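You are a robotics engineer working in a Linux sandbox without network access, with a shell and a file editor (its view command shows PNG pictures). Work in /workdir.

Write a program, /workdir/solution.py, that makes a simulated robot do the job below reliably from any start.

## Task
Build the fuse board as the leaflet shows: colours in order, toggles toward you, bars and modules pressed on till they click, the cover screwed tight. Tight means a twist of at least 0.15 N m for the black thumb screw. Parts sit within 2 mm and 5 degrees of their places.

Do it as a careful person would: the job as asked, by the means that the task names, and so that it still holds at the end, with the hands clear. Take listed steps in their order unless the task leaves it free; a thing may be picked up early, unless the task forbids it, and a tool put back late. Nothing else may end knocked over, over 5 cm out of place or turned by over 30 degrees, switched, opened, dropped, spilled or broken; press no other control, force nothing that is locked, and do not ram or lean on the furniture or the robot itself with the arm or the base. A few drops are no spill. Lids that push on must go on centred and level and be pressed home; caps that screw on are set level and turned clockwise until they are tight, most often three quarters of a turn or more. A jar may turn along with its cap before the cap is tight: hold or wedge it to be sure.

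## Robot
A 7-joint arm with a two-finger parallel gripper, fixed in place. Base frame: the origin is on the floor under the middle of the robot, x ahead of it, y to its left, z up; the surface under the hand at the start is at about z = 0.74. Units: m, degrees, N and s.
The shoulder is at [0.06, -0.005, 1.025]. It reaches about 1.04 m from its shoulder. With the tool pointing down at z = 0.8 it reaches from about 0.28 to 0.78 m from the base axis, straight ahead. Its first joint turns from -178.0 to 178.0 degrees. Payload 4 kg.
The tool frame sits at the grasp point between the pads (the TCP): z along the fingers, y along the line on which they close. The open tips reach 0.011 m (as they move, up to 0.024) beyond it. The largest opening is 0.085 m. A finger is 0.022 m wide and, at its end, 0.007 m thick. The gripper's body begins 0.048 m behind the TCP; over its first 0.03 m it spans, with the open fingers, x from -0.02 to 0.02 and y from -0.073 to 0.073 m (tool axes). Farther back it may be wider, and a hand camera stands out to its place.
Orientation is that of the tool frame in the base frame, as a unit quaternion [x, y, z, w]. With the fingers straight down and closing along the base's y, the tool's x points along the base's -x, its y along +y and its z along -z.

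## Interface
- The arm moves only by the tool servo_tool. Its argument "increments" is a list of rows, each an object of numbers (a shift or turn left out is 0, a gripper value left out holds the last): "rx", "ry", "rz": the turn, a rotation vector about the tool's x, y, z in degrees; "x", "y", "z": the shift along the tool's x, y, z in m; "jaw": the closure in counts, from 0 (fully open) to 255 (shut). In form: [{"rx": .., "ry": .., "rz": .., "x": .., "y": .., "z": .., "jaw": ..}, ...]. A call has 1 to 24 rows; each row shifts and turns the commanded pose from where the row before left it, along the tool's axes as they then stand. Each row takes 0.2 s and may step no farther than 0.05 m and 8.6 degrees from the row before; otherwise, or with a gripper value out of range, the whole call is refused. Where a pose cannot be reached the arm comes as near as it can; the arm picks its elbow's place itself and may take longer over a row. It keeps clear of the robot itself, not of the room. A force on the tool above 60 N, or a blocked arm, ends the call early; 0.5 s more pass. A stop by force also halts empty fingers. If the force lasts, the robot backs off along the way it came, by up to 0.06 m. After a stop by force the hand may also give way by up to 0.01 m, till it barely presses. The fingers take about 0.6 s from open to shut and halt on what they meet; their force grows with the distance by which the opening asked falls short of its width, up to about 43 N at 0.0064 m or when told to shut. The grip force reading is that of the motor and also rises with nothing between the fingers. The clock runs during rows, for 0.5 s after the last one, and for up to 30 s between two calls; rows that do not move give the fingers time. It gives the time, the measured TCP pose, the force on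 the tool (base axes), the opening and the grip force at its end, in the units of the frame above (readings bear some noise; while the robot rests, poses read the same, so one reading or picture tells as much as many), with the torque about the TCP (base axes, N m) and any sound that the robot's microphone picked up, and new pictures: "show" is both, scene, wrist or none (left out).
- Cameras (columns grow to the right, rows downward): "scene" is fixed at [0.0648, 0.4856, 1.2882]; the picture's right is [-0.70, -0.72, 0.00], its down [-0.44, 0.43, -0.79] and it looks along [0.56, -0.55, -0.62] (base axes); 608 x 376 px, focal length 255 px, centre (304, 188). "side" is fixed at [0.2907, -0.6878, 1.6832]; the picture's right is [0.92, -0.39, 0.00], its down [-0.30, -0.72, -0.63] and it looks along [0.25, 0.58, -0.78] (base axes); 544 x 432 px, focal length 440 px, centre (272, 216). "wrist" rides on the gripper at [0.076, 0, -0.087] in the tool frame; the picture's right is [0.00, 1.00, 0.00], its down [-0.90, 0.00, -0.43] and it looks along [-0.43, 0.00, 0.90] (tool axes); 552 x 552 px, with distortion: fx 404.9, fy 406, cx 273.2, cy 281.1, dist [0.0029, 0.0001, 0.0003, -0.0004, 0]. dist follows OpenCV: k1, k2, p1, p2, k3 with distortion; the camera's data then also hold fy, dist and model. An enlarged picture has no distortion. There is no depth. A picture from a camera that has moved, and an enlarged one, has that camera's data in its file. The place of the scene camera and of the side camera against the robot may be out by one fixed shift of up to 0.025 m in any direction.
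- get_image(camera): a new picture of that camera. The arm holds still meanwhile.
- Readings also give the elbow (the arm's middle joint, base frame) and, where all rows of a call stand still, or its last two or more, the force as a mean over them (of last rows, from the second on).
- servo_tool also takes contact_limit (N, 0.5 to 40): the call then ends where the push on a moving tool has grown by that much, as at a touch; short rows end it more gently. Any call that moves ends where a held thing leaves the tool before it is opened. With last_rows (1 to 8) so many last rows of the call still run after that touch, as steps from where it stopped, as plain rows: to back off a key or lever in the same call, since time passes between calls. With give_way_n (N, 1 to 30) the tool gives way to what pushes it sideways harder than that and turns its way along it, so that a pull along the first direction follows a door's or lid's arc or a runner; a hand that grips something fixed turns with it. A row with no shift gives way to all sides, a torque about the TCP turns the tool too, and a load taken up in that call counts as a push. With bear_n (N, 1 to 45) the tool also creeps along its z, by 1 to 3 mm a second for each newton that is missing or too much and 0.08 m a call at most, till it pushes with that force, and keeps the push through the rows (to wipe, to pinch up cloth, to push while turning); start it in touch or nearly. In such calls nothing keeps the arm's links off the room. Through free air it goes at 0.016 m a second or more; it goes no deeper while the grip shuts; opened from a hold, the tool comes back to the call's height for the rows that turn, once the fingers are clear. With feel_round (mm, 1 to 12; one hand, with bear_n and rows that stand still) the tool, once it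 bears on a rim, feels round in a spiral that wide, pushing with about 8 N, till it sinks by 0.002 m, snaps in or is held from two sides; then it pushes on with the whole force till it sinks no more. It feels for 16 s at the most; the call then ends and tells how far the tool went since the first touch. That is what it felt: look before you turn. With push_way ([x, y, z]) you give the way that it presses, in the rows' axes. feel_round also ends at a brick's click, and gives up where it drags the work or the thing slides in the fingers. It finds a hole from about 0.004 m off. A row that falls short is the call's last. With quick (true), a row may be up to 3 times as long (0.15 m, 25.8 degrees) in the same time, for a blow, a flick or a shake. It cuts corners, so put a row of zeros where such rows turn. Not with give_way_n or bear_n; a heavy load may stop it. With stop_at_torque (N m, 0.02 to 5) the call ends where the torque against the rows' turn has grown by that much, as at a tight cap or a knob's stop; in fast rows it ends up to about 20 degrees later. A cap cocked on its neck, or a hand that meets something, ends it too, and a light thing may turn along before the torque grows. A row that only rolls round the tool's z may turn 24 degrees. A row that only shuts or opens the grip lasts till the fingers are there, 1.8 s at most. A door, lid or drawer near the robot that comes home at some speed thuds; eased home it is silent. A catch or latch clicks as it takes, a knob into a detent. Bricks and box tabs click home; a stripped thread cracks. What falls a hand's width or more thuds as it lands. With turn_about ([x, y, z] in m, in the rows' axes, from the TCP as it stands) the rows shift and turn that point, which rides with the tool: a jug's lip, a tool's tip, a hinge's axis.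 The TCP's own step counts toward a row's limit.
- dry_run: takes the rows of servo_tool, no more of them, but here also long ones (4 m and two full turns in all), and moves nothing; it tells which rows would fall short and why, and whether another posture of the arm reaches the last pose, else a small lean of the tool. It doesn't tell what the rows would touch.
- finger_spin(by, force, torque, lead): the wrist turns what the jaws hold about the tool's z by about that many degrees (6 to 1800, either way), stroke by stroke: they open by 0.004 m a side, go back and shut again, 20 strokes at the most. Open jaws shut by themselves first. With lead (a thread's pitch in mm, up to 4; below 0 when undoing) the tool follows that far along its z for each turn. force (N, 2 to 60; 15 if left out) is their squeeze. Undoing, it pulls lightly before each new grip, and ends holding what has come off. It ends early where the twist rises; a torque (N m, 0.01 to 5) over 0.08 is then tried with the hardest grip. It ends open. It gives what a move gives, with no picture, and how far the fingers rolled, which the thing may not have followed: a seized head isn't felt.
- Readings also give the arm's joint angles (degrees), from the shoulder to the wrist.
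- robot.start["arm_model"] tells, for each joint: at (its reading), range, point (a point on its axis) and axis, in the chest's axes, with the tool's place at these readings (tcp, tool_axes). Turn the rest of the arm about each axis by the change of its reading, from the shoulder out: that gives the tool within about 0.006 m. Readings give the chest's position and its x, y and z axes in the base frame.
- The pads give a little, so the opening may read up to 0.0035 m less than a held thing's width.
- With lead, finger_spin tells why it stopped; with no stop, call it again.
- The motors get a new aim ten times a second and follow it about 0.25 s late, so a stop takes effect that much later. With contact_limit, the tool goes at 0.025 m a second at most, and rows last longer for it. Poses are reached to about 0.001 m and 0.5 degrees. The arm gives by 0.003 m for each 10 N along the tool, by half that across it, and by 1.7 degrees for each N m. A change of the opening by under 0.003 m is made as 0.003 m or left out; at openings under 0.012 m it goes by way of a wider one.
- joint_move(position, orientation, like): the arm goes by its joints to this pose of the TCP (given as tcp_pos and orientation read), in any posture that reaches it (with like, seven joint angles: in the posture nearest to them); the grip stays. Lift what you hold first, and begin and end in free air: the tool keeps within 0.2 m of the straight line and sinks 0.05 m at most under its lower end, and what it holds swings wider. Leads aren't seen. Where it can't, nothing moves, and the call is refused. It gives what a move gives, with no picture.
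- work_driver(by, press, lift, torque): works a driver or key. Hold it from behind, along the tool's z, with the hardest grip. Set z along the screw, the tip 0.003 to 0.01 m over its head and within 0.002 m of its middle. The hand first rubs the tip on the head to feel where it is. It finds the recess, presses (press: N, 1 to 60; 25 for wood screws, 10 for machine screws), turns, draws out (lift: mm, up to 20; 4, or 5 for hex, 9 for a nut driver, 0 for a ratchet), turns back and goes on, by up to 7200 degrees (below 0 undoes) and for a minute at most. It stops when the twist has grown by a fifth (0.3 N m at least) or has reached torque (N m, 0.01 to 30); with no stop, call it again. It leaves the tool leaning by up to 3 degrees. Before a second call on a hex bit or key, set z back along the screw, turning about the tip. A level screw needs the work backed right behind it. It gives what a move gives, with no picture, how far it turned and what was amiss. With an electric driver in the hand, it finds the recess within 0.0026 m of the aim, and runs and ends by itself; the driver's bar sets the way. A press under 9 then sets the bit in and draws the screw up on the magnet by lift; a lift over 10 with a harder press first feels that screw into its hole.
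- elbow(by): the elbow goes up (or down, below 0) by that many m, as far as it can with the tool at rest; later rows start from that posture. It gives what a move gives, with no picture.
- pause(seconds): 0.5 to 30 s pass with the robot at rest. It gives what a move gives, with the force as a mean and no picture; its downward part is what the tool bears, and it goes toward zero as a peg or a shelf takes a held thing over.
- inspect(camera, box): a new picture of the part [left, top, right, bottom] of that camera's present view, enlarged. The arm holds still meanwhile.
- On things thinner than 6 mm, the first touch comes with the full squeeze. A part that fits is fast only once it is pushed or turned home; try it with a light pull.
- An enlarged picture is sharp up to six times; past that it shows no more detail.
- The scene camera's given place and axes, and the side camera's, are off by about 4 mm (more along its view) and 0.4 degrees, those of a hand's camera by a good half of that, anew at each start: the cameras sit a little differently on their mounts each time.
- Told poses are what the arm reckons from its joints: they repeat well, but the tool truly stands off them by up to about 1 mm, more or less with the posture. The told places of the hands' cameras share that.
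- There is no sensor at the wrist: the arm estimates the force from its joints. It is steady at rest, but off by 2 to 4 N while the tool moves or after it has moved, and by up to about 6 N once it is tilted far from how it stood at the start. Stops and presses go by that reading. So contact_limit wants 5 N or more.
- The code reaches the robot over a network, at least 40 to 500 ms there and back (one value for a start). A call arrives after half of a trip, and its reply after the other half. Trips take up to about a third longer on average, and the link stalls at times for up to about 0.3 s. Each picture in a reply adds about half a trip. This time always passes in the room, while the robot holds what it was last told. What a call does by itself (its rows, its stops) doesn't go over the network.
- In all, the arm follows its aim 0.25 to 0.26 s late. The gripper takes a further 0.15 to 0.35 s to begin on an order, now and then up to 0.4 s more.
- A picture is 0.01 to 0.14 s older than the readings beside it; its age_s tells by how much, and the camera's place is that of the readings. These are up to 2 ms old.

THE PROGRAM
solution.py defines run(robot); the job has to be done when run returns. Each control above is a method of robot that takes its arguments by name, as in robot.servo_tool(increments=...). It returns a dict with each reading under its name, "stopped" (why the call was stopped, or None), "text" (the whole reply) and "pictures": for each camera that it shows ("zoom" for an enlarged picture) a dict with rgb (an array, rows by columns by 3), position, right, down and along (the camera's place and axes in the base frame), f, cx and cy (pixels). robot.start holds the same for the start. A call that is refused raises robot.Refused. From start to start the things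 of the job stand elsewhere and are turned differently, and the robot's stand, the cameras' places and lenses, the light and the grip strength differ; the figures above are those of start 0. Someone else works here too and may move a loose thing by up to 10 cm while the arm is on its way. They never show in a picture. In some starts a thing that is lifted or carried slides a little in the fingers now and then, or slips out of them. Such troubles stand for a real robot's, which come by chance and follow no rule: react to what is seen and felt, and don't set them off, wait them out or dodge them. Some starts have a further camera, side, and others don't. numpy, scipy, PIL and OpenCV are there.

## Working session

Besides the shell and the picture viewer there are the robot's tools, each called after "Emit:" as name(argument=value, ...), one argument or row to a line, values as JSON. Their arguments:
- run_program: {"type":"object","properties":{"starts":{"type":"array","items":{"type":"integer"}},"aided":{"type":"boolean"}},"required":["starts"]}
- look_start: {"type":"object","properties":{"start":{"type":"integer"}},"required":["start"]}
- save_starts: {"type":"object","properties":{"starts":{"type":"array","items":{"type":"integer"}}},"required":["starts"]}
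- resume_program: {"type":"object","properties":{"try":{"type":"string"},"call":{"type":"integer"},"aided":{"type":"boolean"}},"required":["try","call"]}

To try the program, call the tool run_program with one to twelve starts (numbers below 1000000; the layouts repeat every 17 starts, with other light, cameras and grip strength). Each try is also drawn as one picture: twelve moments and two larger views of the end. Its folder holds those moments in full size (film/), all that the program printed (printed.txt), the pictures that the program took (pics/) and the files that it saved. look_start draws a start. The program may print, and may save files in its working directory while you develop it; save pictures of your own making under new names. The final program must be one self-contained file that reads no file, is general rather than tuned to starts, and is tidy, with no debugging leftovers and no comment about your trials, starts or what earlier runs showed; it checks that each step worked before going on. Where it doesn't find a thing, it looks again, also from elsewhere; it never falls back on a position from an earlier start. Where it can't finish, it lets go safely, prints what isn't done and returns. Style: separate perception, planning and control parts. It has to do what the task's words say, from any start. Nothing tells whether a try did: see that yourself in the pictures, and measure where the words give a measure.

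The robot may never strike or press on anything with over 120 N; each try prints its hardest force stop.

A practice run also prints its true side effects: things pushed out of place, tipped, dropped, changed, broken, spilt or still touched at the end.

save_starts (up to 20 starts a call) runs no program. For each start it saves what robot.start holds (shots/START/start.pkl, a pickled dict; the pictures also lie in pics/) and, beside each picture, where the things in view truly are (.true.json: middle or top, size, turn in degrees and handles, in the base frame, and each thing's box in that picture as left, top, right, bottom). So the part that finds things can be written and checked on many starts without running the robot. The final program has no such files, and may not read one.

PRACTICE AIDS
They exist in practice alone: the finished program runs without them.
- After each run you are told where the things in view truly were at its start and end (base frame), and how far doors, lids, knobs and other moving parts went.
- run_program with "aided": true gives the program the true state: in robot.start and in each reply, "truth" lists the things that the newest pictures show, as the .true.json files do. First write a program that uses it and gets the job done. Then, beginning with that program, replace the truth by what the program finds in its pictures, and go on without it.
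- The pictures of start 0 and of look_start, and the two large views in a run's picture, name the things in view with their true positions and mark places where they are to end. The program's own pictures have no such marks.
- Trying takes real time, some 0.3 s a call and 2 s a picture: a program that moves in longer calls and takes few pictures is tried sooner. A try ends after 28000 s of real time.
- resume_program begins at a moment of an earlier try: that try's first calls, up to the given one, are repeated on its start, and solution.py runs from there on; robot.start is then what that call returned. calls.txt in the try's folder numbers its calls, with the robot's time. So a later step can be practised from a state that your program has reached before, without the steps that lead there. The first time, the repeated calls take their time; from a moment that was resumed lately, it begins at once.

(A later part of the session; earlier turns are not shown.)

```bash
cd /workdir && cat src/c_arm.py src/d_vision.py
```

```text
# ======================================================================================
# The robot's own body: gripper outline and arm kinematics
# ======================================================================================

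FULL_OPENING = 85.3 * MM
PAD_HALF_WIDTH = 11 * MM
PAD_LENGTH = 37.5 * MM


def tip_reach(opening):
    """How far the finger tips stand out beyond the TCP at this opening."""
    return math.sqrt((57.5 * MM) ** 2 - (opening / 2 - 5.7 * MM) ** 2) - 33.1 * MM


def finger_boxes(opening):
    """Both fingers with their links, in the tool frame."""
    face, tip = opening / 2 / MM, tip_reach(opening) / MM
    rows = []
    for side in (-1, 1):
        rows += [((0, side * (face + 4), tip - 19), 0, (11, 4, 19)),
                 ((0, side * (face + 10.5), tip - 22), 0, (7.5, 3, 19)),
                 ((0, side * (face + 16.6), tip - 29), side * 20.5, (9, 6, 24)),
                 ((0, side * (face + 16), tip - 49), 0, (17, 16, 10)),
                 ((0, side * (face + 77) / 2, (tip - 150) / 2), 0, (20, (71 - face) / 2, (tip + 38) / 2))]
    return boxes_from(rows)


def boxes_from(rows):
    return Boxes(np.array([r[0] for r in rows], float) * MM, np.array([turn(X, r[1]) for r in rows]),
                 np.array([r[2] for r in rows], float) * MM)


PALM_BOXES = boxes_from([((0, 0, -74), 0, (20, 45, 26)),
                         ((0, 0, -120), 0, (39, 40, 24)),
                         ((-45, 0, -103), 0, (11, 18, 20)),
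                         ((80, 0, -97), 0, (20, 22, 20)),
                         ((50, 0, -115), 0, (16, 12, 12)),
                         ((55, 0, -150), 0, (23, 46, 14)),
                         ((0, 0, -205), 0, (46, 46, 62)),
                         ((0, 0, -310), 0, (62, 62, 52))])


@functools.lru_cache(maxsize=None)
def hand_boxes(opening):
    return finger_boxes(opening) + PALM_BOXES


def lean(tools):
    """How far tool poses are from pointing straight down, in degrees."""
    return np.degrees(np.arccos(np.clip(-tools[..., 2, 2], -1, 1)))


class Arm:
    """Closed-form kinematics of the arm, near enough to judge reach and to choose a posture."""

    SWIVELS = np.radians(np.arange(-60, 61, 10))

    def __init__(self, start):
        model = start["arm_model"]
        points = np.array(model["point"]) + start["chest position"]
        self.shoulder = points[1]
        self.upper = np.linalg.norm(points[3] - points[1])
        self.fore = np.linalg.norm(points[5] - points[3])
        self.hand = np.linalg.norm(np.array(model["tcp"]) - model["point"][5])
        self.limits = np.array(model["range"])
        chain = np.eye(3)
        for angle, axis in zip(model["at"], (Z, Y, -Z, Y, -Z, Y, -Z)):
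            chain = chain @ turn(axis, angle)
        self.flange = chain.T @ np.array(model["tool_axes"]).T

    def postures(self, frames):
        """For each tool pose, the best joint angles and their strain; the strain is inf out of reach."""
        frames = np.asarray(frames).reshape(-1, 4, 4)
        wrist = frames[:, :3, 3] - self.hand * frames[:, :3, 2] - self.shoulder
        span = np.linalg.norm(wrist, axis=1)
        spare = self.upper + self.fore - span
        line = unit(wrist)
        across = unit(np.cross(Z, line))
        along = np.minimum((self.upper ** 2 - self.fore ** 2 + span ** 2) / (2 * span), self.upper)
        out = np.sqrt(self.upper ** 2 - along ** 2)
        elbow = (along[:, None] * line)[:, None] + out[:, None, None] * (
            np.cos(self.SWIVELS)[:, None] * np.cross(line, across)[:, None]
            + np.sin(self.SWIVELS)[:, None] * across[:, None])
        q1, q2, first = self._swing(unit(elbow))
        q3, q4, second = self._swing(np.einsum("fsji,fsj->fsi", first, unit(wrist[:, None] - elbow)))
        rest = (first @ second).swapaxes(-1, -2) @ (frames[:, None, :3, :3] @ self.flange.T)
        q5, q6, third = self._swing(rest[..., 2])
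        roll = third.swapaxes(-1, -2) @ rest
        q7 = np.arctan2(roll[..., 1, 0], roll[..., 0, 0])
        joints = np.degrees(np.stack([q1, q2, -q3, q4, -q5, q6, -q7], -1))
        leaning_back = abs(joints[..., 2:3]) > 90
        joints = np.where(leaning_back, wrap(joints * (1, -1, 1, 1, 1, 1, 1) + (180, 0, 180, 0, 0, 0, 0)), joints)
        flipped = wrap(joints * (1, 1, 1, 1, 1, -1, 1) + (0, 0, 0, 0, 180, 0, 180))
        joints = np.where(abs(joints[..., 4:5]) > 125, flipped, joints)
        room = np.minimum(joints - self.limits[:, 0], self.limits[:, 1] - joints)
        strain = ((np.maximum(1 - room / (30, 20, 30, 15, 60, 15, 50), 0) ** 2).sum(-1) * 2
                  + (joints[..., 2] / 90) ** 2 * 0.5 + self.SWIVELS ** 2 * 1.2
                  + np.clip(1 - joints[..., 5] / 30, 0, 1) ** 2 * 1.5
                  + (np.maximum(1 - spare / 0.04, 0) ** 2)[:, None])
        strain[(room < (6, 6, 6, 3, 30, 4, 12)).any(-1) | (spare < 0.006)[:, None]] = np.inf
        best = strain.argmin(1)
        rows = np.arange(len(frames))
        return joints[rows, best], strain[rows, best]

    def strain(self, frames):
        return self.postures(frames)[1]

    @staticmethod
    def _swing(direction):
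        """The turns about z and then y that take z onto the direction, and their rotation."""
        about_z = np.arctan2(direction[..., 1], direction[..., 0])
        about_y = np.arccos(np.clip(direction[..., 2], -1, 1))
        side = np.stack([-np.sin(about_z), np.cos(about_z), 0 * about_z], -1)
        return about_z, about_y, np.stack([np.cross(side, direction), side, direction], -1)


# ======================================================================================
# Perception: pictures, and the fitting of shapes to their colours and edges
# ======================================================================================

# How each shade looks to the camera, in light and in shadow.
SHADES = {
    "mat": [(150, 178, 154), (112, 140, 114), (62, 84, 62), (186, 206, 190)],
    "wood": [(180, 148, 106), (222, 194, 142), (122, 88, 46), (196, 176, 140), (76, 54, 26), (130, 106, 74)],
    "light": [(230, 228, 224), (196, 194, 194), (180, 182, 192), (190, 182, 168)],
    "grey": [(150, 142, 128), (130, 130, 134), (116, 106, 92)],
    "dark": [(78, 78, 82), (46, 45, 44), (20, 19, 16), (66, 62, 54)],
    "red": [(200, 52, 50), (226, 92, 84), (120, 24, 20)],
    "orange": [(236, 140, 50), (240, 172, 90), (190, 96, 20)],
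    "yellow": [(232, 214, 70), (238, 228, 120), (180, 150, 30)],
    "green": [(50, 150, 64), (120, 200, 130), (24, 92, 30)],
    "teal": [(60, 176, 178), (110, 200, 200), (24, 110, 110)],
    "blue": [(66, 110, 206), (120, 160, 226), (32, 60, 130)],
    "purple": [(140, 70, 190), (184, 134, 216), (84, 36, 116)],
}

# How well each colour of a surface agrees with each shade seen in its place.
AGREEMENT = {
    "mat": {"mat": 1, "dark": 0.35},
    "wood": {"wood": 1, "dark": 0.4, "grey": 0.25, "orange": 0.5, "yellow": 0.3},
    "white": {"light": 1, "grey": 1, "dark": 0.35, "wood": 0.3, "mat": 0.1},
    "grey": {"light": 0.9, "grey": 1, "dark": 0.85, "mat": 0.1, "wood": 0.1},
    "black": {"dark": 1, "grey": 0.6},
    "steel": {"light": 1, "grey": 1, "dark": 0.8, "wood": 0.5, "mat": 0.5},
    "brass": {"yellow": 1, "wood": 0.9, "orange": 0.9, "light": 0.7, "dark": 0.5, "grey": 0.4},
    "copper": {"orange": 1, "wood": 1, "red": 0.7, "light": 0.7, "yellow": 0.5, "dark": 0.3},
    "red": {"red": 1, "orange": 0.3, "dark": 0.1},
    "orange": {"orange": 1, "wood": 0.3, "red": 0.3},
    "yellow": {"yellow": 1, "wood": 0.2},
    "green": {"green": 1, "mat": 0.15, "dark": 0.1},
    "teal": {"teal": 1, "mat": 0.1},
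    "blue": {"blue": 1, "dark": 0.1},
    "purple": {"purple": 1},
    "anything": dict.fromkeys(SHADES, 1),
}
COLOURS = list(AGREEMENT) + ["own"]
AGREES = np.array([[row.get(shade, 0) for shade in SHADES] for row in AGREEMENT.values()], np.float32)
MAT_RGB = np.array((146, 170, 146))
EDGE_BINS = 6


def shade_features(rgb):
    rgb = np.asarray(rgb, np.float32)
    level = rgb.max(-1) + 25
    return np.stack([(rgb[..., 0] - rgb[..., 1]) / level, (rgb[..., 1] - rgb[..., 2]) / level, 0.2 * np.log(level)], -1)


def classify(rgb):
    samples = shade_features([sample for samples in SHADES.values() for sample in samples])
    shade = np.array([k for k, samples in enumerate(SHADES.values()) for _ in samples], np.uint8)
    return shade[(shade_features(rgb) @ samples.T - (samples ** 2).sum(1) / 2).argmax(-1)]


def palette(kind):
    """Colour numbers of a shape's solids as they are on this kind of thing."""
    return np.array([*range(len(AGREEMENT)), COLOURS.index(kind.colour or "anything")], np.uint8)


class Canvas:
    """A camera's depth map and colour map, into which shapes are drawn."""

    def __init__(self, size, focal, centre):
        self.size, self.focal, self.centre = size, focal, centre
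        self.across, self.down = ((np.arange(size, dtype=np.float32) - np.float32(c)) / np.float32(focal) for c in centre)
        self.depth = np.full((size, size), np.inf, np.float32)
        self.colour = np.zeros((size, size), np.uint8)

    def draw(self, shape, seen_at):
        """Draws a shape whose pose in the camera's frame is `seen_at`."""
        for solid in shape.solids:
            corners = carry(seen_at, solid.corners)
            if corners[:, 2].max() < 0.01:
                continue
            pixels = corners[:, :2] / np.maximum(corners[:, 2:], 0.002) * self.focal + self.centre
            (left, top), (right, bottom) = np.clip([pixels.min(0), pixels.max(0) + 1], 0, self.size).astype(int)
            if left == right or top == bottom:
                continue
            normals = solid.planes[:, :3] @ seen_at[:3, :3].T
            heights = solid.planes[:, 3] - normals @ seen_at[:3, 3]
            slopes = (-normals / np.where(abs(heights) < 1e-7, 1e-7, heights)[:, None]).astype(np.float32)
            nearness = (slopes[:, 0, None] * self.across[left:right])[:, None] + (
                slopes[:, 1, None] * self.down[top:bottom] + slopes[:, 2, None])[:, :, None]
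            enter = nearness[heights > 0].min(0, initial=np.inf)
            depth = self.depth[top:bottom, left:right]
            hit = (enter > nearness[heights <= 0].max(0, initial=0)) & (enter > 1 / depth) & (enter < 200)
            depth[hit] = 1 / enter[hit]
            self.colour[top:bottom, left:right][hit] = COLOURS.index(solid.colour)


class Picture:
    """One picture of the hand's camera. Its maps of shade, edge and depth are at half size."""

    def __init__(self, rgb, frame, focal, centre, tool, opening, gains=1.0):
        self.rgb, self.frame, self.focal, self.centre = rgb, frame, focal, np.array(centre, float)
        self.tool, self.opening, self.gains = tool, opening, gains
        self.size = len(rgb) // 2
        self.eye = frame[:3, 3]
        self._layers = {}

    def project(self, points):
        """Pixels and depths of points in the base frame."""
        local = (points - self.eye) @ self.frame[:3, :3]
        depth = np.maximum(local[..., 2], 0.002)
        return local[..., :2] / depth[..., None] * self.focal + self.centre, depth

    def cells(self, pixels):
        """Flat indices into the half-size maps, and which pixels lie within the picture."""
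        cell = ((pixels + 0.5) / 2).astype(np.int32)
        inside = ((cell > 0) & (cell < self.size - 1)).all(-1)
        return np.where(inside, cell[..., 1] * self.size + cell[..., 0], 0), inside

    def shows(self, point, margin=0.0):
        pixel, depth = self.project(point)
        return (abs(pixel - self.size) < self.size + (margin * self.focal / depth)[..., None]).all(-1) & (depth > 0.02)

    def canvas(self):
        return Canvas(self.size, self.focal / 2, (self.centre - 0.5) / 2)

    def small(self):
        small = cv2.resize(self.rgb, (self.size, self.size), interpolation=cv2.INTER_AREA)
        return cv2.GaussianBlur(small, (0, 0), 0.5)

    def shades(self):
        return classify(self.small * np.float32(self.gains))

    def edge_distances(self):
        """For each direction of an edge, the distance to the nearest one, in quarters of a cell."""
        toned = cv2.LUT(self.small, TONE.astype(np.uint8))
        dx, dy = (cv2.Sobel(toned, cv2.CV_16S, *order) for order in ((1, 0), (0, 1)))
        edges = cv2.Canny(dx, dy, 40, 80, L2gradient=True) > 0
        dx, dy = dx.astype(np.float32), dy.astype(np.float32)
        direction = np.arctan2(2 * (dx * dy).sum(-1), (dx * dx - dy * dy).sum(-1)) / 2 * EDGE_BINS / math.pi
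        maps = []
        for k in range(EDGE_BINS):
            alike = abs((direction - k + EDGE_BINS / 2) % EDGE_BINS - EDGE_BINS / 2) < 0.9
            distance = cv2.distanceTransform((~(edges & alike)).astype(np.uint8), cv2.DIST_L2, 3)
            maps.append(np.minimum(distance * 4, 255).astype(np.uint8).ravel())
        return np.array(maps)

    def finger_depth(self):
        canvas = self.canvas()
        if self.opening is not None:
            canvas.draw(finger_shape(round(self.opening, 3)), inverse(self.frame) @ self.tool)
        return canvas.depth

    def layer(self, thing):
        """The cells that a thing covers, with its depth and colour there."""
        key = thing.frame.tobytes()
        if self._layers.get(thing, (None,))[0] != key:
            canvas = self.canvas()
            if self.shows(thing.middle, 1.5 * thing.shape.radius):
                canvas.draw(thing.shape, inverse(self.frame) @ thing.frame)
            cells = np.flatnonzero(canvas.depth < np.inf).astype(np.int32)
            self._layers[thing] = key, (cells, canvas.depth.flat[cells], palette(thing.kind)[canvas.colour.flat[cells]])
        return self._layers[thing][1]

    def edges_near(self, pixels, along, reach):
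        """The way to the likeliest edge across from each point, in pixels, and that edge's contrast."""
        normal = along[:, ::-1] * (1, -1)
        steps = np.arange(-reach - 2, reach + 3)
        line = (pixels[:, None] + steps[:, None] * normal[:, None]).astype(np.float32)
        profile = sum(TONE[cv2.remap(self.rgb, line + np.float32(k * along[:, None]), None, cv2.INTER_LINEAR,
                                     borderMode=cv2.BORDER_REPLICATE)] for k in (-3, -1.5, 0, 1.5, 3)) / 5
        slope = ndimage.gaussian_filter1d(profile, 0.9, axis=1, order=1, mode="nearest")[:, 1:-1]
        slope = np.sqrt((slope ** 2).sum(-1))
        before, here, after = slope[:, :-2], slope[:, 1:-1], slope[:, 2:]
        peak = (here > before) & (here >= after) & (here > 2)
        offset = steps[2:-2] + peak * 0.5 * (before - after) / np.minimum(before - 2 * here + after, -1e-6)
        merit = peak * here / (here + 8) * np.exp(-(offset / reach) ** 2)
        best = np.arange(len(merit)), merit.argmax(1)
        return normal, offset[best], (peak * here)[best]


# A tone curve that lifts the contrast within dark things.
TONE = (255 * ((np.arange(256) + 6) / 261) ** 0.7).astype(np.float32)


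@functools.lru_cache(maxsize=None)
def finger_shape(opening):
    boxes = finger_boxes(opening).grown(0.5 * MM)
    signs = np.array(list(itertools.product(SIDES, repeat=3)))
    return Shape([Solid((centre + (signs * half) @ axes.T) / MM, "anything")
                  for centre, axes, half in zip(boxes.centres, boxes.axes, boxes.halves)], 0.1)


class View:
    """A picture together with what is expected in it: the table, the known things and the fingers."""

    def __init__(self, picture, things, table):
        self.picture = picture
        canvas = picture.canvas()
        rays = np.stack(np.broadcast_arrays(canvas.across, canvas.down[:, None], np.float32(1)), -1).reshape(-1, 3)
        rays = rays @ picture.frame[:3, :3].T.astype(np.float32)
        depth = np.float32(TABLE_Z - picture.eye[2]) / np.minimum(rays[:, 2], -1e-3)
        on_table = table.holds(picture.eye[:2] + rays[:, :2] * depth[:, None])
        colour = np.where(on_table, COLOURS.index("mat"), COLOURS.index("anything"))
        depth += 0.01
        for thing in things:
            cells, near, paint = picture.layer(thing)
            front = near < depth[cells]
            depth[cells[front]], colour[cells[front]] = near[front], paint[front]
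        self.shades = picture.shades.ravel()
        self.explained = AGREES[colour, self.shades]
        self.depth = cv2.erode(np.minimum(depth.reshape(canvas.depth.shape), picture.finger_depth),
                               np.ones((3, 3), np.uint8)).ravel()

    def in_sight(self, points):
        """The cells at which points appear, whether nothing known hides them, and their depths."""
        pixels, depth = self.picture.project(points)
        cells, inside = self.picture.cells(pixels)
        return cells, inside & (depth < self.depth[cells] + 3 * MM), depth


class Table:
    """The outline of the mat, as half planes."""

    def __init__(self, corners):
        self.planes = ConvexHull(corners).equations

    def holds(self, points, margin=0.0):
        inside = np.ones(points.shape[:-1], bool)
        for a, b, c in self.planes:
            inside &= points[..., 0] * a + points[..., 1] * b < -c - margin
        return inside


def visible_edges(shape, eye):
    """The edge points of a shape that show from an eye in its frame, and which are on its outline."""
    facing = np.einsum("nki,ni->nk", shape.edge_normals, unit(eye - shape.edge_points))
    outline = facing[:, 0] * facing[:, 1] < 0
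    chosen = np.flatnonzero(np.where(shape.edge_sharp, facing.max(1) > 0.05, outline))
    chosen = chosen[~shape.hides(eye, shape.edge_points[chosen])]
    return chosen, outline[chosen]


class Aspects:
    """Samples of a shape's faces and edges as it looks from each side, worked out when first needed."""

    COUNT = 160

    def __init__(self, shape):
        self.shape = shape
        self.ready = np.zeros(7 ** 3, bool)
        self.faces, self.edges, self.along = np.zeros((3, 7 ** 3, self.COUNT, 3), np.float32)
        self.colours = np.zeros((7 ** 3, self.COUNT), np.uint8)
        self.face_weights = np.zeros((7 ** 3, self.COUNT), np.float32)

    def index(self, directions):
        steps = np.round(3 * directions / abs(directions).max(1, keepdims=True)).astype(int)
        index = (steps + 3) @ (49, 7, 1)
        for k in np.unique(index[~self.ready[index]]):
            self._work_out(k)
        return index

    def _work_out(self, k):
        shape, random = self.shape, np.random.default_rng(k)
        look = -unit(np.array(np.unravel_index(k, (7, 7, 7))) - 3 + (0.02, 0.03, 0.05))
        right = unit(np.cross(look, (0.48, 0.6, 0.64)))
        distance = 0.25 + shape.radius
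        camera = pose(shape.middle - distance * look, np.c_[right, np.cross(look, right), look])
        canvas = Canvas(64, 30 * distance / shape.radius, (31.5, 31.5))
        canvas.draw(shape, inverse(camera))
        rows, columns = np.nonzero(canvas.depth < np.inf)
        colours = canvas.colour[rows, columns]
        share = np.bincount(colours)[colours] ** -0.4 * np.where(colours == COLOURS.index("own"), 1.5, 1)
        picks = np.searchsorted(np.cumsum(share) / share.sum(), (np.arange(self.COUNT) * 0.618034 + 0.3) % 1)
        rows, columns = rows[picks], columns[picks]
        rays = np.c_[canvas.across[columns], canvas.down[rows], np.ones(self.COUNT)]
        self.faces[k] = carry(camera, rays * canvas.depth[rows, columns, None])
        self.colours[k] = colours[picks]
        self.face_weights[k] = len(colours) / canvas.focal ** 2 * distance ** 2 / shape.radius ** 2
        chosen, outline = visible_edges(shape, camera[:3, 3])
        share = np.linalg.norm(np.cross(shape.edge_along[chosen], look), axis=1) * (1 + outline)
        picks = chosen[np.searchsorted(np.cumsum(share) / share.sum(), (np.arange(self.COUNT) * 0.618034 + random.random()) % 1)]
        self.edges[k], self.along[k] = shape.edge_points[picks], shape.edge_along[picks]
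        self.ready[k] = True


aspects_of = functools.lru_cache(maxsize=None)(Aspects)


def compare(kind, frames, views, samples, blur):
    """For many poses at once: the share of the thing in sight, how well its colours agree, how much
    of the pictures it explains that nothing else does, and how near its edges lie to seen ones."""
    aspects, colours = aspects_of(kind.shape), palette(kind)
    turns, places = frames[:, :3, :3].astype(np.float32), frames[:, None, :3, 3].astype(np.float32)
    sums = np.zeros((7, len(frames)))
    for view in views:
        picture = view.picture
        near = np.flatnonzero(picture.shows(turns @ kind.shape.middle + places[:, 0], kind.shape.radius))
        if not len(near):
            continue
        back, place = turns[near].transpose(0, 2, 1), places[near]
        index = aspects.index((back @ (picture.eye - place[:, 0])[..., None])[..., 0] - kind.shape.middle)
        cells, seen, _ = view.in_sight(aspects.faces[index, :samples] @ back + place)
        agrees = AGREES[colours[aspects.colours[index, :samples]], view.shades[cells]] * seen
        size = aspects.face_weights[index, 0]
        sums[:4, near] += (seen.mean(1), agrees.mean(1), size * (agrees - view.explained[cells] * seen).mean(1), size * seen.mean(1))
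        if blur:
            points = aspects.edges[index, :samples] @ back + place
            cells, seen, depth = view.in_sight(points)
            normal = np.cross(points - picture.eye, aspects.along[index, :samples] @ back) @ picture.frame[:3, :2]
            bins = np.round(np.arctan2(normal[..., 1], normal[..., 0]) * EDGE_BINS / math.pi).astype(int) % EDGE_BINS
            apart = picture.edge_distances[bins, cells] / (4 + 2 * blur * picture.focal / depth)
            sums[4:6, near] += (seen.mean(1), (np.exp(-apart ** 2) * seen).mean(1))
    sight = sums[0] + 0.3
    return sums[0], sums[1] / sight, sums[2] / (sums[3] + 0.3 * sums[3] / np.maximum(sums[0], 1e-6) + 1e-6), sums[5] / (sums[4] + 0.3)


def likeness(kind, frames, views, samples=48, blur=None):
    _, agreement, news, edges = compare(kind, frames, views, samples, blur)
    sunk = np.maximum(TABLE_Z - (frames[:, 2, :3] @ kind.shape.hull.T).min(1) - frames[:, 2, 3] - 2 * MM, 0)
    return agreement + news + edges - 20 * sunk


FREE = np.array([0.02, 0.02, 0.02, 0.5, 0.5, 0.5])
STANDING = np.array([0.02, 0.02, 0.0005, 0.001, 0.001, 0.5])
IN_HAND = np.array([0.004, 0.0003, 0.004, 0.01, 0.1, 0.01])
BARELY_MOVED = np.array([0.003, 0.003, 0.0006, 0.002, 0.002, 0.02])
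NESTED = np.array([0.002, 0.002, 0.001, 0.02, 0.02, 0.03])


class Fit:
    """A pose fitted to the edges in some views, with measures of how well it accounts for them.

    `slack` tells how far it may shift and turn from the guess, along the axes of the frame `axes`."""

    def __init__(self, kind, guess, views, slack=FREE, axes=None, reaches=(4, 2.5, 1.5, 0.8, 0.5)):
        self.kind, self.frame = kind, guess
        self.axes = pose(carry(guess, kind.shape.middle), guess[:3, :3]) if axes is None else axes
        self.views = [v for v in views if v.picture.shows(carry(guess, kind.shape.middle), kind.shape.radius)]
        self.stiffness = np.diag(np.r_[slack, [0.3 * MM] * 3 * len(self.views)] ** -2.0)
        self.state = np.zeros(len(self.stiffness))
        self.support, self.spread = 0.0, np.array(slack)
        for reach in reaches:
            self._improve(guess, reach * MM)
        self.sight, self.agreement, self.news, _ = (
            float(value[0]) for value in compare(kind, self.frame[None], self.views, Aspects.COUNT, None))
        self.marked = self._marks_agree()
        self.score = self.agreement + self.news + 2 * self.support + 0.5 * self.marked

    def as_seen_in(self, picture):
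        """The pose with the small shift that suits one picture, as the arm stood for it."""
        k = next((k for k, view in enumerate(self.views) if view.picture is picture), None)
        return self.frame if k is None else pose(self.state[6 + 3 * k:9 + 3 * k]) @ self.frame

    def _marks_agree(self):
        """The share of the thing's own colour that shows where it should."""
        aspects, own, agreeing, seen = aspects_of(self.kind.shape), COLOURS.index("own"), 0.0, 0.0
        if self.kind.colour is None:
            return 1.0
        for view in self.views:
            k = aspects.index(carry(inverse(self.frame), view.picture.eye[None]) - self.kind.shape.middle)[0]
            cells, shown, _ = view.in_sight(carry(self.frame, aspects.faces[k, aspects.colours[k] == own]))
            agreeing += AGREES[palette(self.kind)[own], view.shades[cells[shown]]].sum()
            seen += shown.sum()
        return float(agreeing / (seen + 2))

    def _improve(self, guess, reach):
        rows = [self._measure(k, reach) for k in range(len(self.views))]
        rows = [row for row in rows if row is not None]
        if not rows:
            return
        slopes, misses, weights, scales, fine, counts = (np.concatenate(column) for column in zip(*rows))
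        step = np.zeros(len(self.state))
        for _ in range(6):
            trust = weights / (1 + ((misses - slopes @ step) / scales) ** 2) ** 2 / scales ** 2
            normal = slopes.T @ (slopes * trust[:, None]) + self.stiffness
            step = np.linalg.solve(normal, slopes.T @ (trust * misses) - self.stiffness @ self.state)
        self.state += step
        self.frame = self.axes @ untwist(self.state[:6]) @ inverse(self.axes) @ guess
        self.spread = np.sqrt(np.diag(np.linalg.inv(normal))[:6])
        self.support = float((fine * np.exp(-((misses - slopes @ step) / scales) ** 2 / 2) * counts).sum() / (counts.sum() + 10))

    def _measure(self, k, reach):
        """How far the seen edges lie from the shape's in one view, and how the unknowns move them."""
        view, shape = self.views[k], self.kind.shape
        picture, own = view.picture, slice(6 + 3 * k, 9 + 3 * k)
        frame = pose(self.state[own]) @ self.frame
        chosen, outline = visible_edges(shape, carry(inverse(frame), picture.eye))
        points = carry(frame, shape.edge_points[chosen])
        _, seen, depth = view.in_sight(points)
        if seen.sum() < 8:
            return None
        chosen, outline, points, depth = chosen[seen], outline[seen], points[seen], depth[seen]
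        pixels = picture.project(points)[0]
        along = picture.project(points + 0.1 * MM * shape.edge_along[chosen] @ frame[:3, :3].T)[0] - pixels
        length = np.linalg.norm(along, axis=1) * depth / (0.1 * MM * picture.focal)
        scale = picture.focal / np.median(depth)
        reach = int(np.clip(round(reach * scale), 2, 30))
        normal, misses, contrast = picture.edges_near(pixels, unit(along), reach)
        push = np.c_[normal * picture.focal, -((pixels - picture.centre) * normal).sum(1)] / depth[:, None]
        push = push @ picture.frame[:3, :3].T
        centre = carry(self.axes, self.state[:3])
        slopes = np.zeros((len(points), len(self.state)))
        slopes[:, :3] = push @ self.axes[:3, :3]
        slopes[:, 3:6] = np.cross(points - centre, push) @ self.axes[:3, :3]
        slopes[:, own] = push
        counts = np.minimum(length, 1) * (1 + outline)
        weights = counts * contrast / (contrast + 6) * min(1, 60 / len(points))
        return slopes, misses, weights, np.full(len(points), max(0.8, reach / 3)), contrast / (contrast + 2), counts


def spun(frames, middle, shifts, turns):
    """Poses shifted and turned about a body's middle, both along the base's axes."""
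    out = frames.copy()
    out[:, :3, :3] = Rotation.from_rotvec(turns).as_matrix() @ frames[:, :3, :3]
    out[:, :3, 3] += shifts + (frames[:, :3, :3] - out[:, :3, :3]) @ middle
    return out


def distinct(kind, frames, scores, count, apart):
    """The indices of the best poses, leaving out those that lie close to a better one."""
    order = np.argsort(-scores)[:30 * count]
    marks = np.array([[0, 0, 0], [0, 0, 1], [0, 0, 0] if kind.round else [1, 0, 0]]) * kind.shape.radius * 0.6
    spots = [np.einsum("nij,mj->nmi", frames[order, :3, :3], carry(s, marks + kind.shape.middle))
             + frames[order, None, :3, 3] for s in kind.symmetries[:1 if kind.round else None]]
    free, kept = np.ones(len(order), bool), []
    while free.any() and len(kept) < count:
        k = free.argmax()
        kept.append(order[k])
        for twin in spots:
            free &= np.linalg.norm(twin - spots[0][k], axis=2).max(1) > apart
    return np.array(kept)


def search(kind, frames, views, shift, angle, standing=False, keep=4):
    """Fits from the most promising of many rough poses, which may be off by `shift` and `angle`."""
    random = np.random.default_rng(1)
    scores = np.concatenate([likeness(kind, frames[k:k + 2000], views, 40) for k in range(0, len(frames), 2000)])
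    mask = np.array([1, 1, 0, 0, 0, 1]) if standing else np.ones(6)
    for count, scale in ((40, 1), (30, 0.8), (20, 0.6), (14, 0.45), (10, 0.33), (8, 0.25), (8, 0.18)):
        frames = frames[distinct(kind, frames, scores, count, 2 * shift * max(scale, 0.5))]
        tries = 400 // count
        noise = random.normal(size=(len(frames), tries, 6)) * mask * scale * np.repeat((shift, math.radians(angle)), 3)
        noise *= random.random((len(frames), tries, 6)) < 0.6
        noise[:, 0] = 0
        noise = noise.reshape(-1, 6)
        frames = spun(np.repeat(frames, tries, 0), kind.shape.middle, noise[:, :3], noise[:, 3:])
        scores = likeness(kind, frames, views, 48 if scale > 0.5 else 96, shift * scale * 0.6)
        best = scores.reshape(-1, tries).argmax(1) + np.arange(0, len(scores), tries)
        frames, scores = frames[best], scores[best]
    return [Fit(kind, frame, views, STANDING if standing else FREE)
            for frame in frames[distinct(kind, frames, scores, keep, shift / 2)]]
```

```bash
cd /workdir && cat src/e_scene.py
```

```text
# ======================================================================================
# Perception: the scene, and how things are found in it
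# ======================================================================================

SEARCH_AREA = ((0.15, 0.98), (-0.75, 0.65))
CONVINCING = 0.62
WIDE_REACHES = (16, 10, 6, 4, 2.5, 1.5, 0.8, 0.5)
WHOLE_AREA = Table([(x, y) for x in SEARCH_AREA[0] for y in SEARCH_AREA[1]])


def area_grid(step, area=SEARCH_AREA, heights=(TABLE_Z,)):
    return np.stack(np.meshgrid(np.arange(*area[0], step), np.arange(*area[1], step), heights, indexing="ij"), -1)


def mat_map(pictures):
    """Points on the table top, and at which of them the pictures show bare mat."""
    grid = area_grid(0.01)[:, :, 0]
    votes = np.zeros(grid.shape[:2])
    for picture in pictures:
        cells, inside = picture.cells(picture.project(grid)[0])
        inside &= picture.finger_depth.flat[cells] == np.inf
        votes += inside * np.where(picture.shades.flat[cells] == list(SHADES).index("mat"), 1, -1)
    return grid, ndimage.binary_opening(votes > 0, iterations=2)


def colour_gains(pictures):
    """The gains that undo the camera's exposure and colour cast, going by the mat."""
    mat = np.concatenate([p.small[p.shades == list(SHADES).index("mat")] for p in pictures])
    return MAT_RGB / np.median(mat, 0) if len(mat) > 1000 else np.ones(3)


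def pad_kind(opening):
    """The two finger pads as the camera sees them, in the tool frame."""
    tip, face = tip_reach(opening) / MM + 0.4, opening / 2 / MM
    outline = [(s * x - 0.3, tip - z) for s in SIDES for x, z in ((11, 37.5), (11, 3.35), (7.65, 0))]
    solids = [prism(outline, 1, (s * (face + 0.1), s * (face + 6.75)), "steel") for s in SIDES]
    for s in SIDES:
        solids.append(block((10.65, 10.75), (s * (face + 1.65), s * (face + 6.75)), (tip - 37.5, tip - 3.35), "steel"))
        solids[-1].paint = True
    return Kind("pads", Shape(solids, MM))


def camera_correction(picture):
    """Where the camera truly sits against where it is told to, from a picture of the fingers; or None."""
    kind = pad_kind(picture.opening)
    bare = Picture(picture.rgb, picture.frame, picture.focal, picture.centre, picture.tool, None)
    views = [View(bare, [], WHOLE_AREA)]
    slack = np.repeat((3 * MM, 0.004), 3)
    fits = [Fit(kind, picture.frame @ shift_mm(*offset) @ inverse(picture.frame) @ picture.tool, views, slack,
                picture.frame, (4, 3, 2, 1.2, 0.7, 0.4, 0.4))
            for offset in [(0, 0, 0), *(3 * np.r_[np.eye(3), -np.eye(3)])]]
    best = max(fits, key=lambda fit: fit.support)
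    if best.support < 0.45:
        return None
    return inverse(picture.frame) @ picture.tool @ inverse(best.frame) @ picture.frame


def orientations():
    """Turns to try: lying on each face at every heading, and a spread of all others."""
    faces = [np.eye(3), turn(X, 90), turn(X, -90), turn(Y, 90), turn(Y, -90), turn(X, 180)]
    flat = [turn(Z, yaw) @ face for face in faces for yaw in range(0, 360, 12)]
    k = np.arange(700) + 0.5
    inner, outer, a, b = np.sqrt(k / 700), np.sqrt(1 - k / 700), 2 * math.pi * k / math.sqrt(2), 2 * math.pi * k / 1.5337512
    spread = Rotation.from_quat(np.c_[inner * np.sin(a), inner * np.cos(a), outer * np.sin(b), outer * np.cos(b)])
    return np.concatenate([flat, spread.as_matrix()])


ORIENTATIONS = orientations()


def marks(kind):
    """What gives a part away: a colour, the size of its patch, and where that lies on the part."""
    if kind in MODULES:
        return [("white", 0.02, kind.shape.middle), (kind.colour, 0.006, (0, -0.01, 0.073))]
    if kind in BARS:
        return [(kind.colour, 0.012, (0, 0, 0.008))]
    return {BLANK: [("grey", 0.016, kind.shape.middle)], COMB: [("red", 0.012, (0, 0, 0.008))],
            ENTRY: [("black", 0.008, kind.shape.middle)], SCREW: [("black", 0.008, (0, 0, 0.011))]}[kind]


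def blobs(views, table, colour, radius, area, count):
    """The places where the views agree on most of a colour that nothing known accounts for."""
    grid = area_grid(0.005, area, TABLE_Z + np.array((8, 16, 24, 34, 46, 60, 76, 90)) * MM).astype(np.float32)
    total, sight = np.zeros((2, *grid.shape[:-1]), np.float32)
    for view in views:
        size = view.picture.size
        news = np.maximum(AGREES[COLOURS.index(colour), view.shades] - view.explained, 0).reshape(size, size)
        reach = 0.35 * radius * view.picture.focal / (view.picture.eye[2] - TABLE_Z)
        news = np.sqrt(cv2.GaussianBlur(news, (0, 0), reach)).ravel()
        cells, seen, _ = view.in_sight(grid)
        total += np.log(news[cells] + 0.1) * seen
        sight += seen
    merit = np.exp((total - 1.2) / (sight + 0.6)) * table.holds(grid[..., :2])
    places = []
    while len(places) < count and merit.max() > 0.3:
        places.append(grid.reshape(-1, 3)[merit.argmax()].astype(float))
        merit[((grid - places[-1]) ** 2).sum(-1) < (2.2 * radius + 0.005) ** 2] = 0
    return places


def poses_about(kind, place, anchor):
    frames = np.tile(np.eye(4), (len(ORIENTATIONS), 1, 1))
    frames[:, :3, :3], frames[:, :3, 3] = ORIENTATIONS, place - ORIENTATIONS @ anchor
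    return frames


def standing_poses(kind, area, step, yaws, height=TABLE_Z):
    places = area_grid(step, area, (height,)).reshape(-1, 3)
    frames = np.tile(np.eye(4), (len(yaws), len(places), 1, 1))
    for frame, yaw in zip(frames, yaws):
        frame[:, :3, :3], frame[:, :3, 3] = turn(Z, yaw), places - turn(Z, yaw) @ (kind.shape.middle * (1, 1, 0))
    return frames.reshape(-1, 4, 4)


def around(point, reach):
    return [(value - reach, value + reach) for value in point[:2]]


def best_of(fits):
    return max(fits, key=lambda fit: fit.score, default=None)


def look_alikes(kind):
    """Turns after which a part looks nearly, but not quite, the same."""
    if kind is SCREW:
        return [shift_mm(z=22.5) @ turned(X, 180)]
    turns = {ENTRY: [turn(Y, angle) for angle in (90, 180, 270)], BLANK: [turn(X, 180)]}.get(kind, [])
    turns = [turn(Z, 180)] if kind in MODULES else turns
    return [pose(kind.shape.middle - rotation @ kind.shape.middle, rotation) for rotation in turns]


def plausible(fit, support=0.33):
    return fit is not None and fit.sight > 0.25 and fit.agreement > 0.4 and fit.support > support and fit.marked > 0.3


class Scene:
    """The table and the things on it, as far as they are known."""

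    def __init__(self):
        self.table = WHOLE_AREA
        self.case, self.cover, self.comb = Thing(CASE), Thing(COVER), Thing(COMB)
        self.module_tray, self.cover_tray, self.leaflet = Thing(MODULE_TRAY), Thing(COVER_TRAY), Thing(LEAFLET)
        self.large = [self.case, self.module_tray, self.cover_tray, self.cover, self.leaflet]
        self.parts = [self.comb] + [Thing(kind) for kind in MODULES + BARS + [BLANK] * 2 + [ENTRY] * 4 + [SCREW] * 2]
        self.things = self.large + self.parts
        self.strays = []

    def others(self, *left_out):
        return [t for t in self.things if t.frame is not None and t not in left_out]

    def loose(self, *left_out):
        return [t for t in self.parts if t.frame is not None and t.seat is None and t not in left_out]

    def missing(self, things):
        return [t for t in things if t.frame is None and t.seat is None]

    def obstacles(self, *left_out):
        """The boxes of all known things but these, and what is seated in them."""
        return sum((t.boxes for t in self.others(*left_out) + self.strays if not (t.seat and t.seat.base in left_out)),
                   Boxes.none())

    def hidden(self, eye, points, *left_out):
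        rays = points - eye
        return self.obstacles(*left_out).crossed(eye, rays, np.ones(len(rays))).any(1)

    def views(self, pictures, *left_out):
        return [View(picture, self.others(*left_out), self.table) for picture in pictures]

    def take_stock(self, pictures, area=SEARCH_AREA):
        """Looks for every thing that has no known place: the large ones, those in nests, then the rest."""
        for thing in self.missing(self.large):
            self._accept(thing, self._find_in_nest(thing, pictures) or self._find_large(thing, pictures, area), 0.25)
        for thing in self.missing(self.parts):
            self._accept(thing, self._find_in_nest(thing, pictures))
        for support, count in ((0.42, 2), (0.33, 4)):
            for thing in self.missing(self.parts):
                if thing.kind not in (SCREW, ENTRY):
                    self._accept(thing, self._find_part(thing, pictures, area, count), support)
            self._find_black_parts(pictures, area, support)

    def review(self, pictures, area):
        """Takes stock afresh of what is missing, and of what the pictures do not show where it was."""
        doubted = {}
        for thing in self.others():
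            if thing.seat is None and sum(picture.shows(thing.middle) for picture in pictures) > 1:
                large = thing in self.large
                fit = Fit(thing.kind, thing.frame, self.views(pictures, thing), (STANDING if large else FREE) / 5)
                if fit.sight > 0.8 and not plausible(fit, 0.25 if large else 0.4):
                    doubted[thing], thing.frame = thing.frame, None
        self.take_stock(pictures, area)
        for thing in self.missing(doubted):
            thing.frame = doubted[thing]

    @staticmethod
    def _accept(thing, fit, support=0.33):
        if plausible(fit, support):
            thing.frame = fit.frame

    def can_rest(self, thing, frame):
        """Whether a thing could lie there: not in the air, in the table or within something else."""
        corners = carry(frame, thing.shape.hull)
        lowest, middle = corners[:, 2].min() - TABLE_Z, carry(frame, thing.shape.middle)
        inner = carry(frame, thing.shape.filling)
        buried = sum(other.shape.holds(carry(inverse(other.frame), inner)).mean() for other in self.others(thing)
                     if np.linalg.norm(other.middle - middle) < other.shape.radius + thing.shape.radius)
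        touching = thing.shape.boxes.clearance(frame, self.obstacles(thing))[0] < 6 * MM
        return lowest > -6 * MM and buried < 0.15 and (lowest < 0.03 or touching) and self.table.holds(middle[:2])

    def likeliest(self, thing, fits):
        return next((fit for fit in sorted(fits, key=lambda fit: -fit.score) if self.can_rest(thing, fit.frame)), None)

    def refine(self, thing, pictures):
        """Fits a thing afresh in close pictures of where it was last seen; None if it is not there."""
        kind, views = thing.kind, self.views(pictures, thing)
        if kind in (CASE, COVER):
            slack = STANDING if kind is CASE else FREE
            fits = [Fit(kind, thing.frame, views, slack), Fit(kind, thing.frame, views, slack, reaches=WIDE_REACHES)]
            return self.likeliest(thing, [fit for fit in fits if plausible(fit, 0.4)])
        fit = Fit(kind, thing.frame, views)
        if not plausible(fit, CONVINCING):
            frames = np.concatenate([poses_about(kind, thing.middle, kind.shape.middle), [thing.frame]])
            fit = self.likeliest(thing, [fit] + search(kind, frames, views, 0.004 + 0.08 * kind.shape.radius, 14))
        if fit is not None:
            fit = self.likeliest(thing, [fit] + [Fit(kind, fit.frame @ twin, views) for twin in look_alikes(kind)])
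        return fit if plausible(fit, 0.42) else None

    def in_hand(self, hold, picture):
        """Fits a held thing, which may have slid or turned between the pads; None if it does not show."""
        kind, views = hold.thing.kind, self.views([picture], hold.thing)
        pads = picture.tool @ pose((0, 0, 0.01))

        def slid(x, z, angle=0):
            return pads @ shift_mm(x, 0, z) @ turned(Y, angle) @ inverse(pads) @ picture.tool @ hold.frame

        fit = best_of([Fit(kind, slid(x, z), views, IN_HAND, pads) for x, z in ((0, 0), (2.5, 0), (-2.5, 0), (0, 3))])
        if not plausible(fit, 0.55):
            frames = np.array([slid(*values) for values in itertools.product(range(-14, 15, 2), range(-6, 21, 2), range(-40, 41, 8))])
            likeliest = distinct(kind, frames, likeness(kind, frames, views, 96, 1.5 * MM), 6, 3 * MM)
            other = best_of([Fit(kind, frame, views, IN_HAND, pads) for frame in frames[likeliest]])
            fit = other if other.score > fit.score + 0.15 else fit
        return fit if fit.support > 0.3 and fit.agreement > 0.3 else None

    def touch_up(self, pictures, *left_out):
        """Improves the poses of the other parts that these pictures happen to show well."""
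        for thing in self.loose(*left_out):
            if sum(picture.shows(thing.middle) for picture in pictures) > 1:
                fit = Fit(thing.kind, thing.frame, self.views(pictures, thing), FREE / 5)
                if plausible(fit, CONVINCING) and fit.sight > 0.8:
                    thing.frame = fit.frame

    def nests(self, kind):
        """The poses in which the trays hold things of a kind."""
        if kind in MODULES or kind is BLANK:
            tray, spots = self.module_tray, [shift_mm(x, y, 9) @ turned(Z, yaw) for x, y, _ in MODULE_NESTS for yaw in (0, 180)]
        else:
            tray, spots = self.cover_tray, {ENTRY: [shift_mm(x, 0, 9) for x in ENTRY_NESTS],
                                            COVER: [shift_mm(0, 133, 9)]}.get(kind, [])
        return [] if tray.frame is None else [tray.frame @ spot for spot in spots]

    def _find_in_nest(self, thing, pictures):
        kind, frames = thing.kind, np.array(self.nests(thing.kind))
        if not len(frames):
            return None
        views = self.views(pictures, thing)
        best = np.argsort(-likeness(kind, frames, views, Aspects.COUNT, 2 * MM))[:2]
        fit = self.likeliest(thing, [Fit(kind, frame, views, NESTED) for frame in frames[best]])
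        return fit if plausible(fit, 0.42) and fit.marked > 0.45 and fit.news > 0.15 else None

    def _find_large(self, thing, pictures, area):
        kind, views = thing.kind, self.views(pictures, thing)
        yaws = (-100, -90, -80) if kind is LEAFLET else range(0, 360, 15)
        frames = standing_poses(kind, area, 0.04, yaws)
        if kind is not LEAFLET:
            frames = frames[self.table.holds(frames[:, :2, 3], 0.05)]
        fits = search(kind, frames, views, 0.02, 8, standing=True, keep=3)
        if kind is LEAFLET:
            likeliest = distinct(kind, frames, likeness(kind, frames, views, 96, 0.012), 14, 0.03)
            fits += [Fit(kind, frame, views, STANDING, reaches=WIDE_REACHES) for frame in frames[likeliest]]
        half_turn = pose(kind.shape.middle) @ turned(Z, 180) @ pose(-kind.shape.middle)
        if kind is not LEAFLET:
            fits.append(Fit(kind, best_of(fits).frame @ half_turn, views, STANDING))
        return Fit(kind, best_of(fits).frame, views, FREE if kind is COVER else STANDING)

    def _find_part(self, thing, pictures, area, count):
        kind, views = thing.kind, self.views(pictures, thing)
        fits = []
        for colour, radius, anchor in marks(kind):
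            for place in blobs(views, self.table, colour, radius, area, count):
                fits += search(kind, poses_about(kind, place, anchor), views, radius * 0.6, 14, keep=3)
        return self.likeliest(thing, [fit for fit in fits if plausible(fit)])

    def _find_black_parts(self, pictures, area, support):
        """Screws and entries look much alike: each dark spot goes to the kind that fits it better."""
        missing = [t for t in self.missing(self.parts) if t.kind in (SCREW, ENTRY)]
        if not missing:
            return
        views, fits = self.views(pictures), []
        for place in blobs(views, self.table, "black", 0.008, area, len(missing) + 2):
            for kind in (SCREW, ENTRY):
                fits += search(kind, poses_about(kind, place, marks(kind)[0][2]), views, 0.005, 14, keep=2)
        for fit in sorted(fits, key=lambda fit: -fit.score):
            thing = next((t for t in missing if t.kind is fit.kind and t.frame is None), None)
            middle = carry(fit.frame, fit.kind.shape.middle)
            if thing is not None and self.can_rest(thing, fit.frame) and all(
                    np.linalg.norm(t.middle - middle) > 0.016 for t in missing if t.frame is not None):
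                self._accept(thing, fit, support)
```

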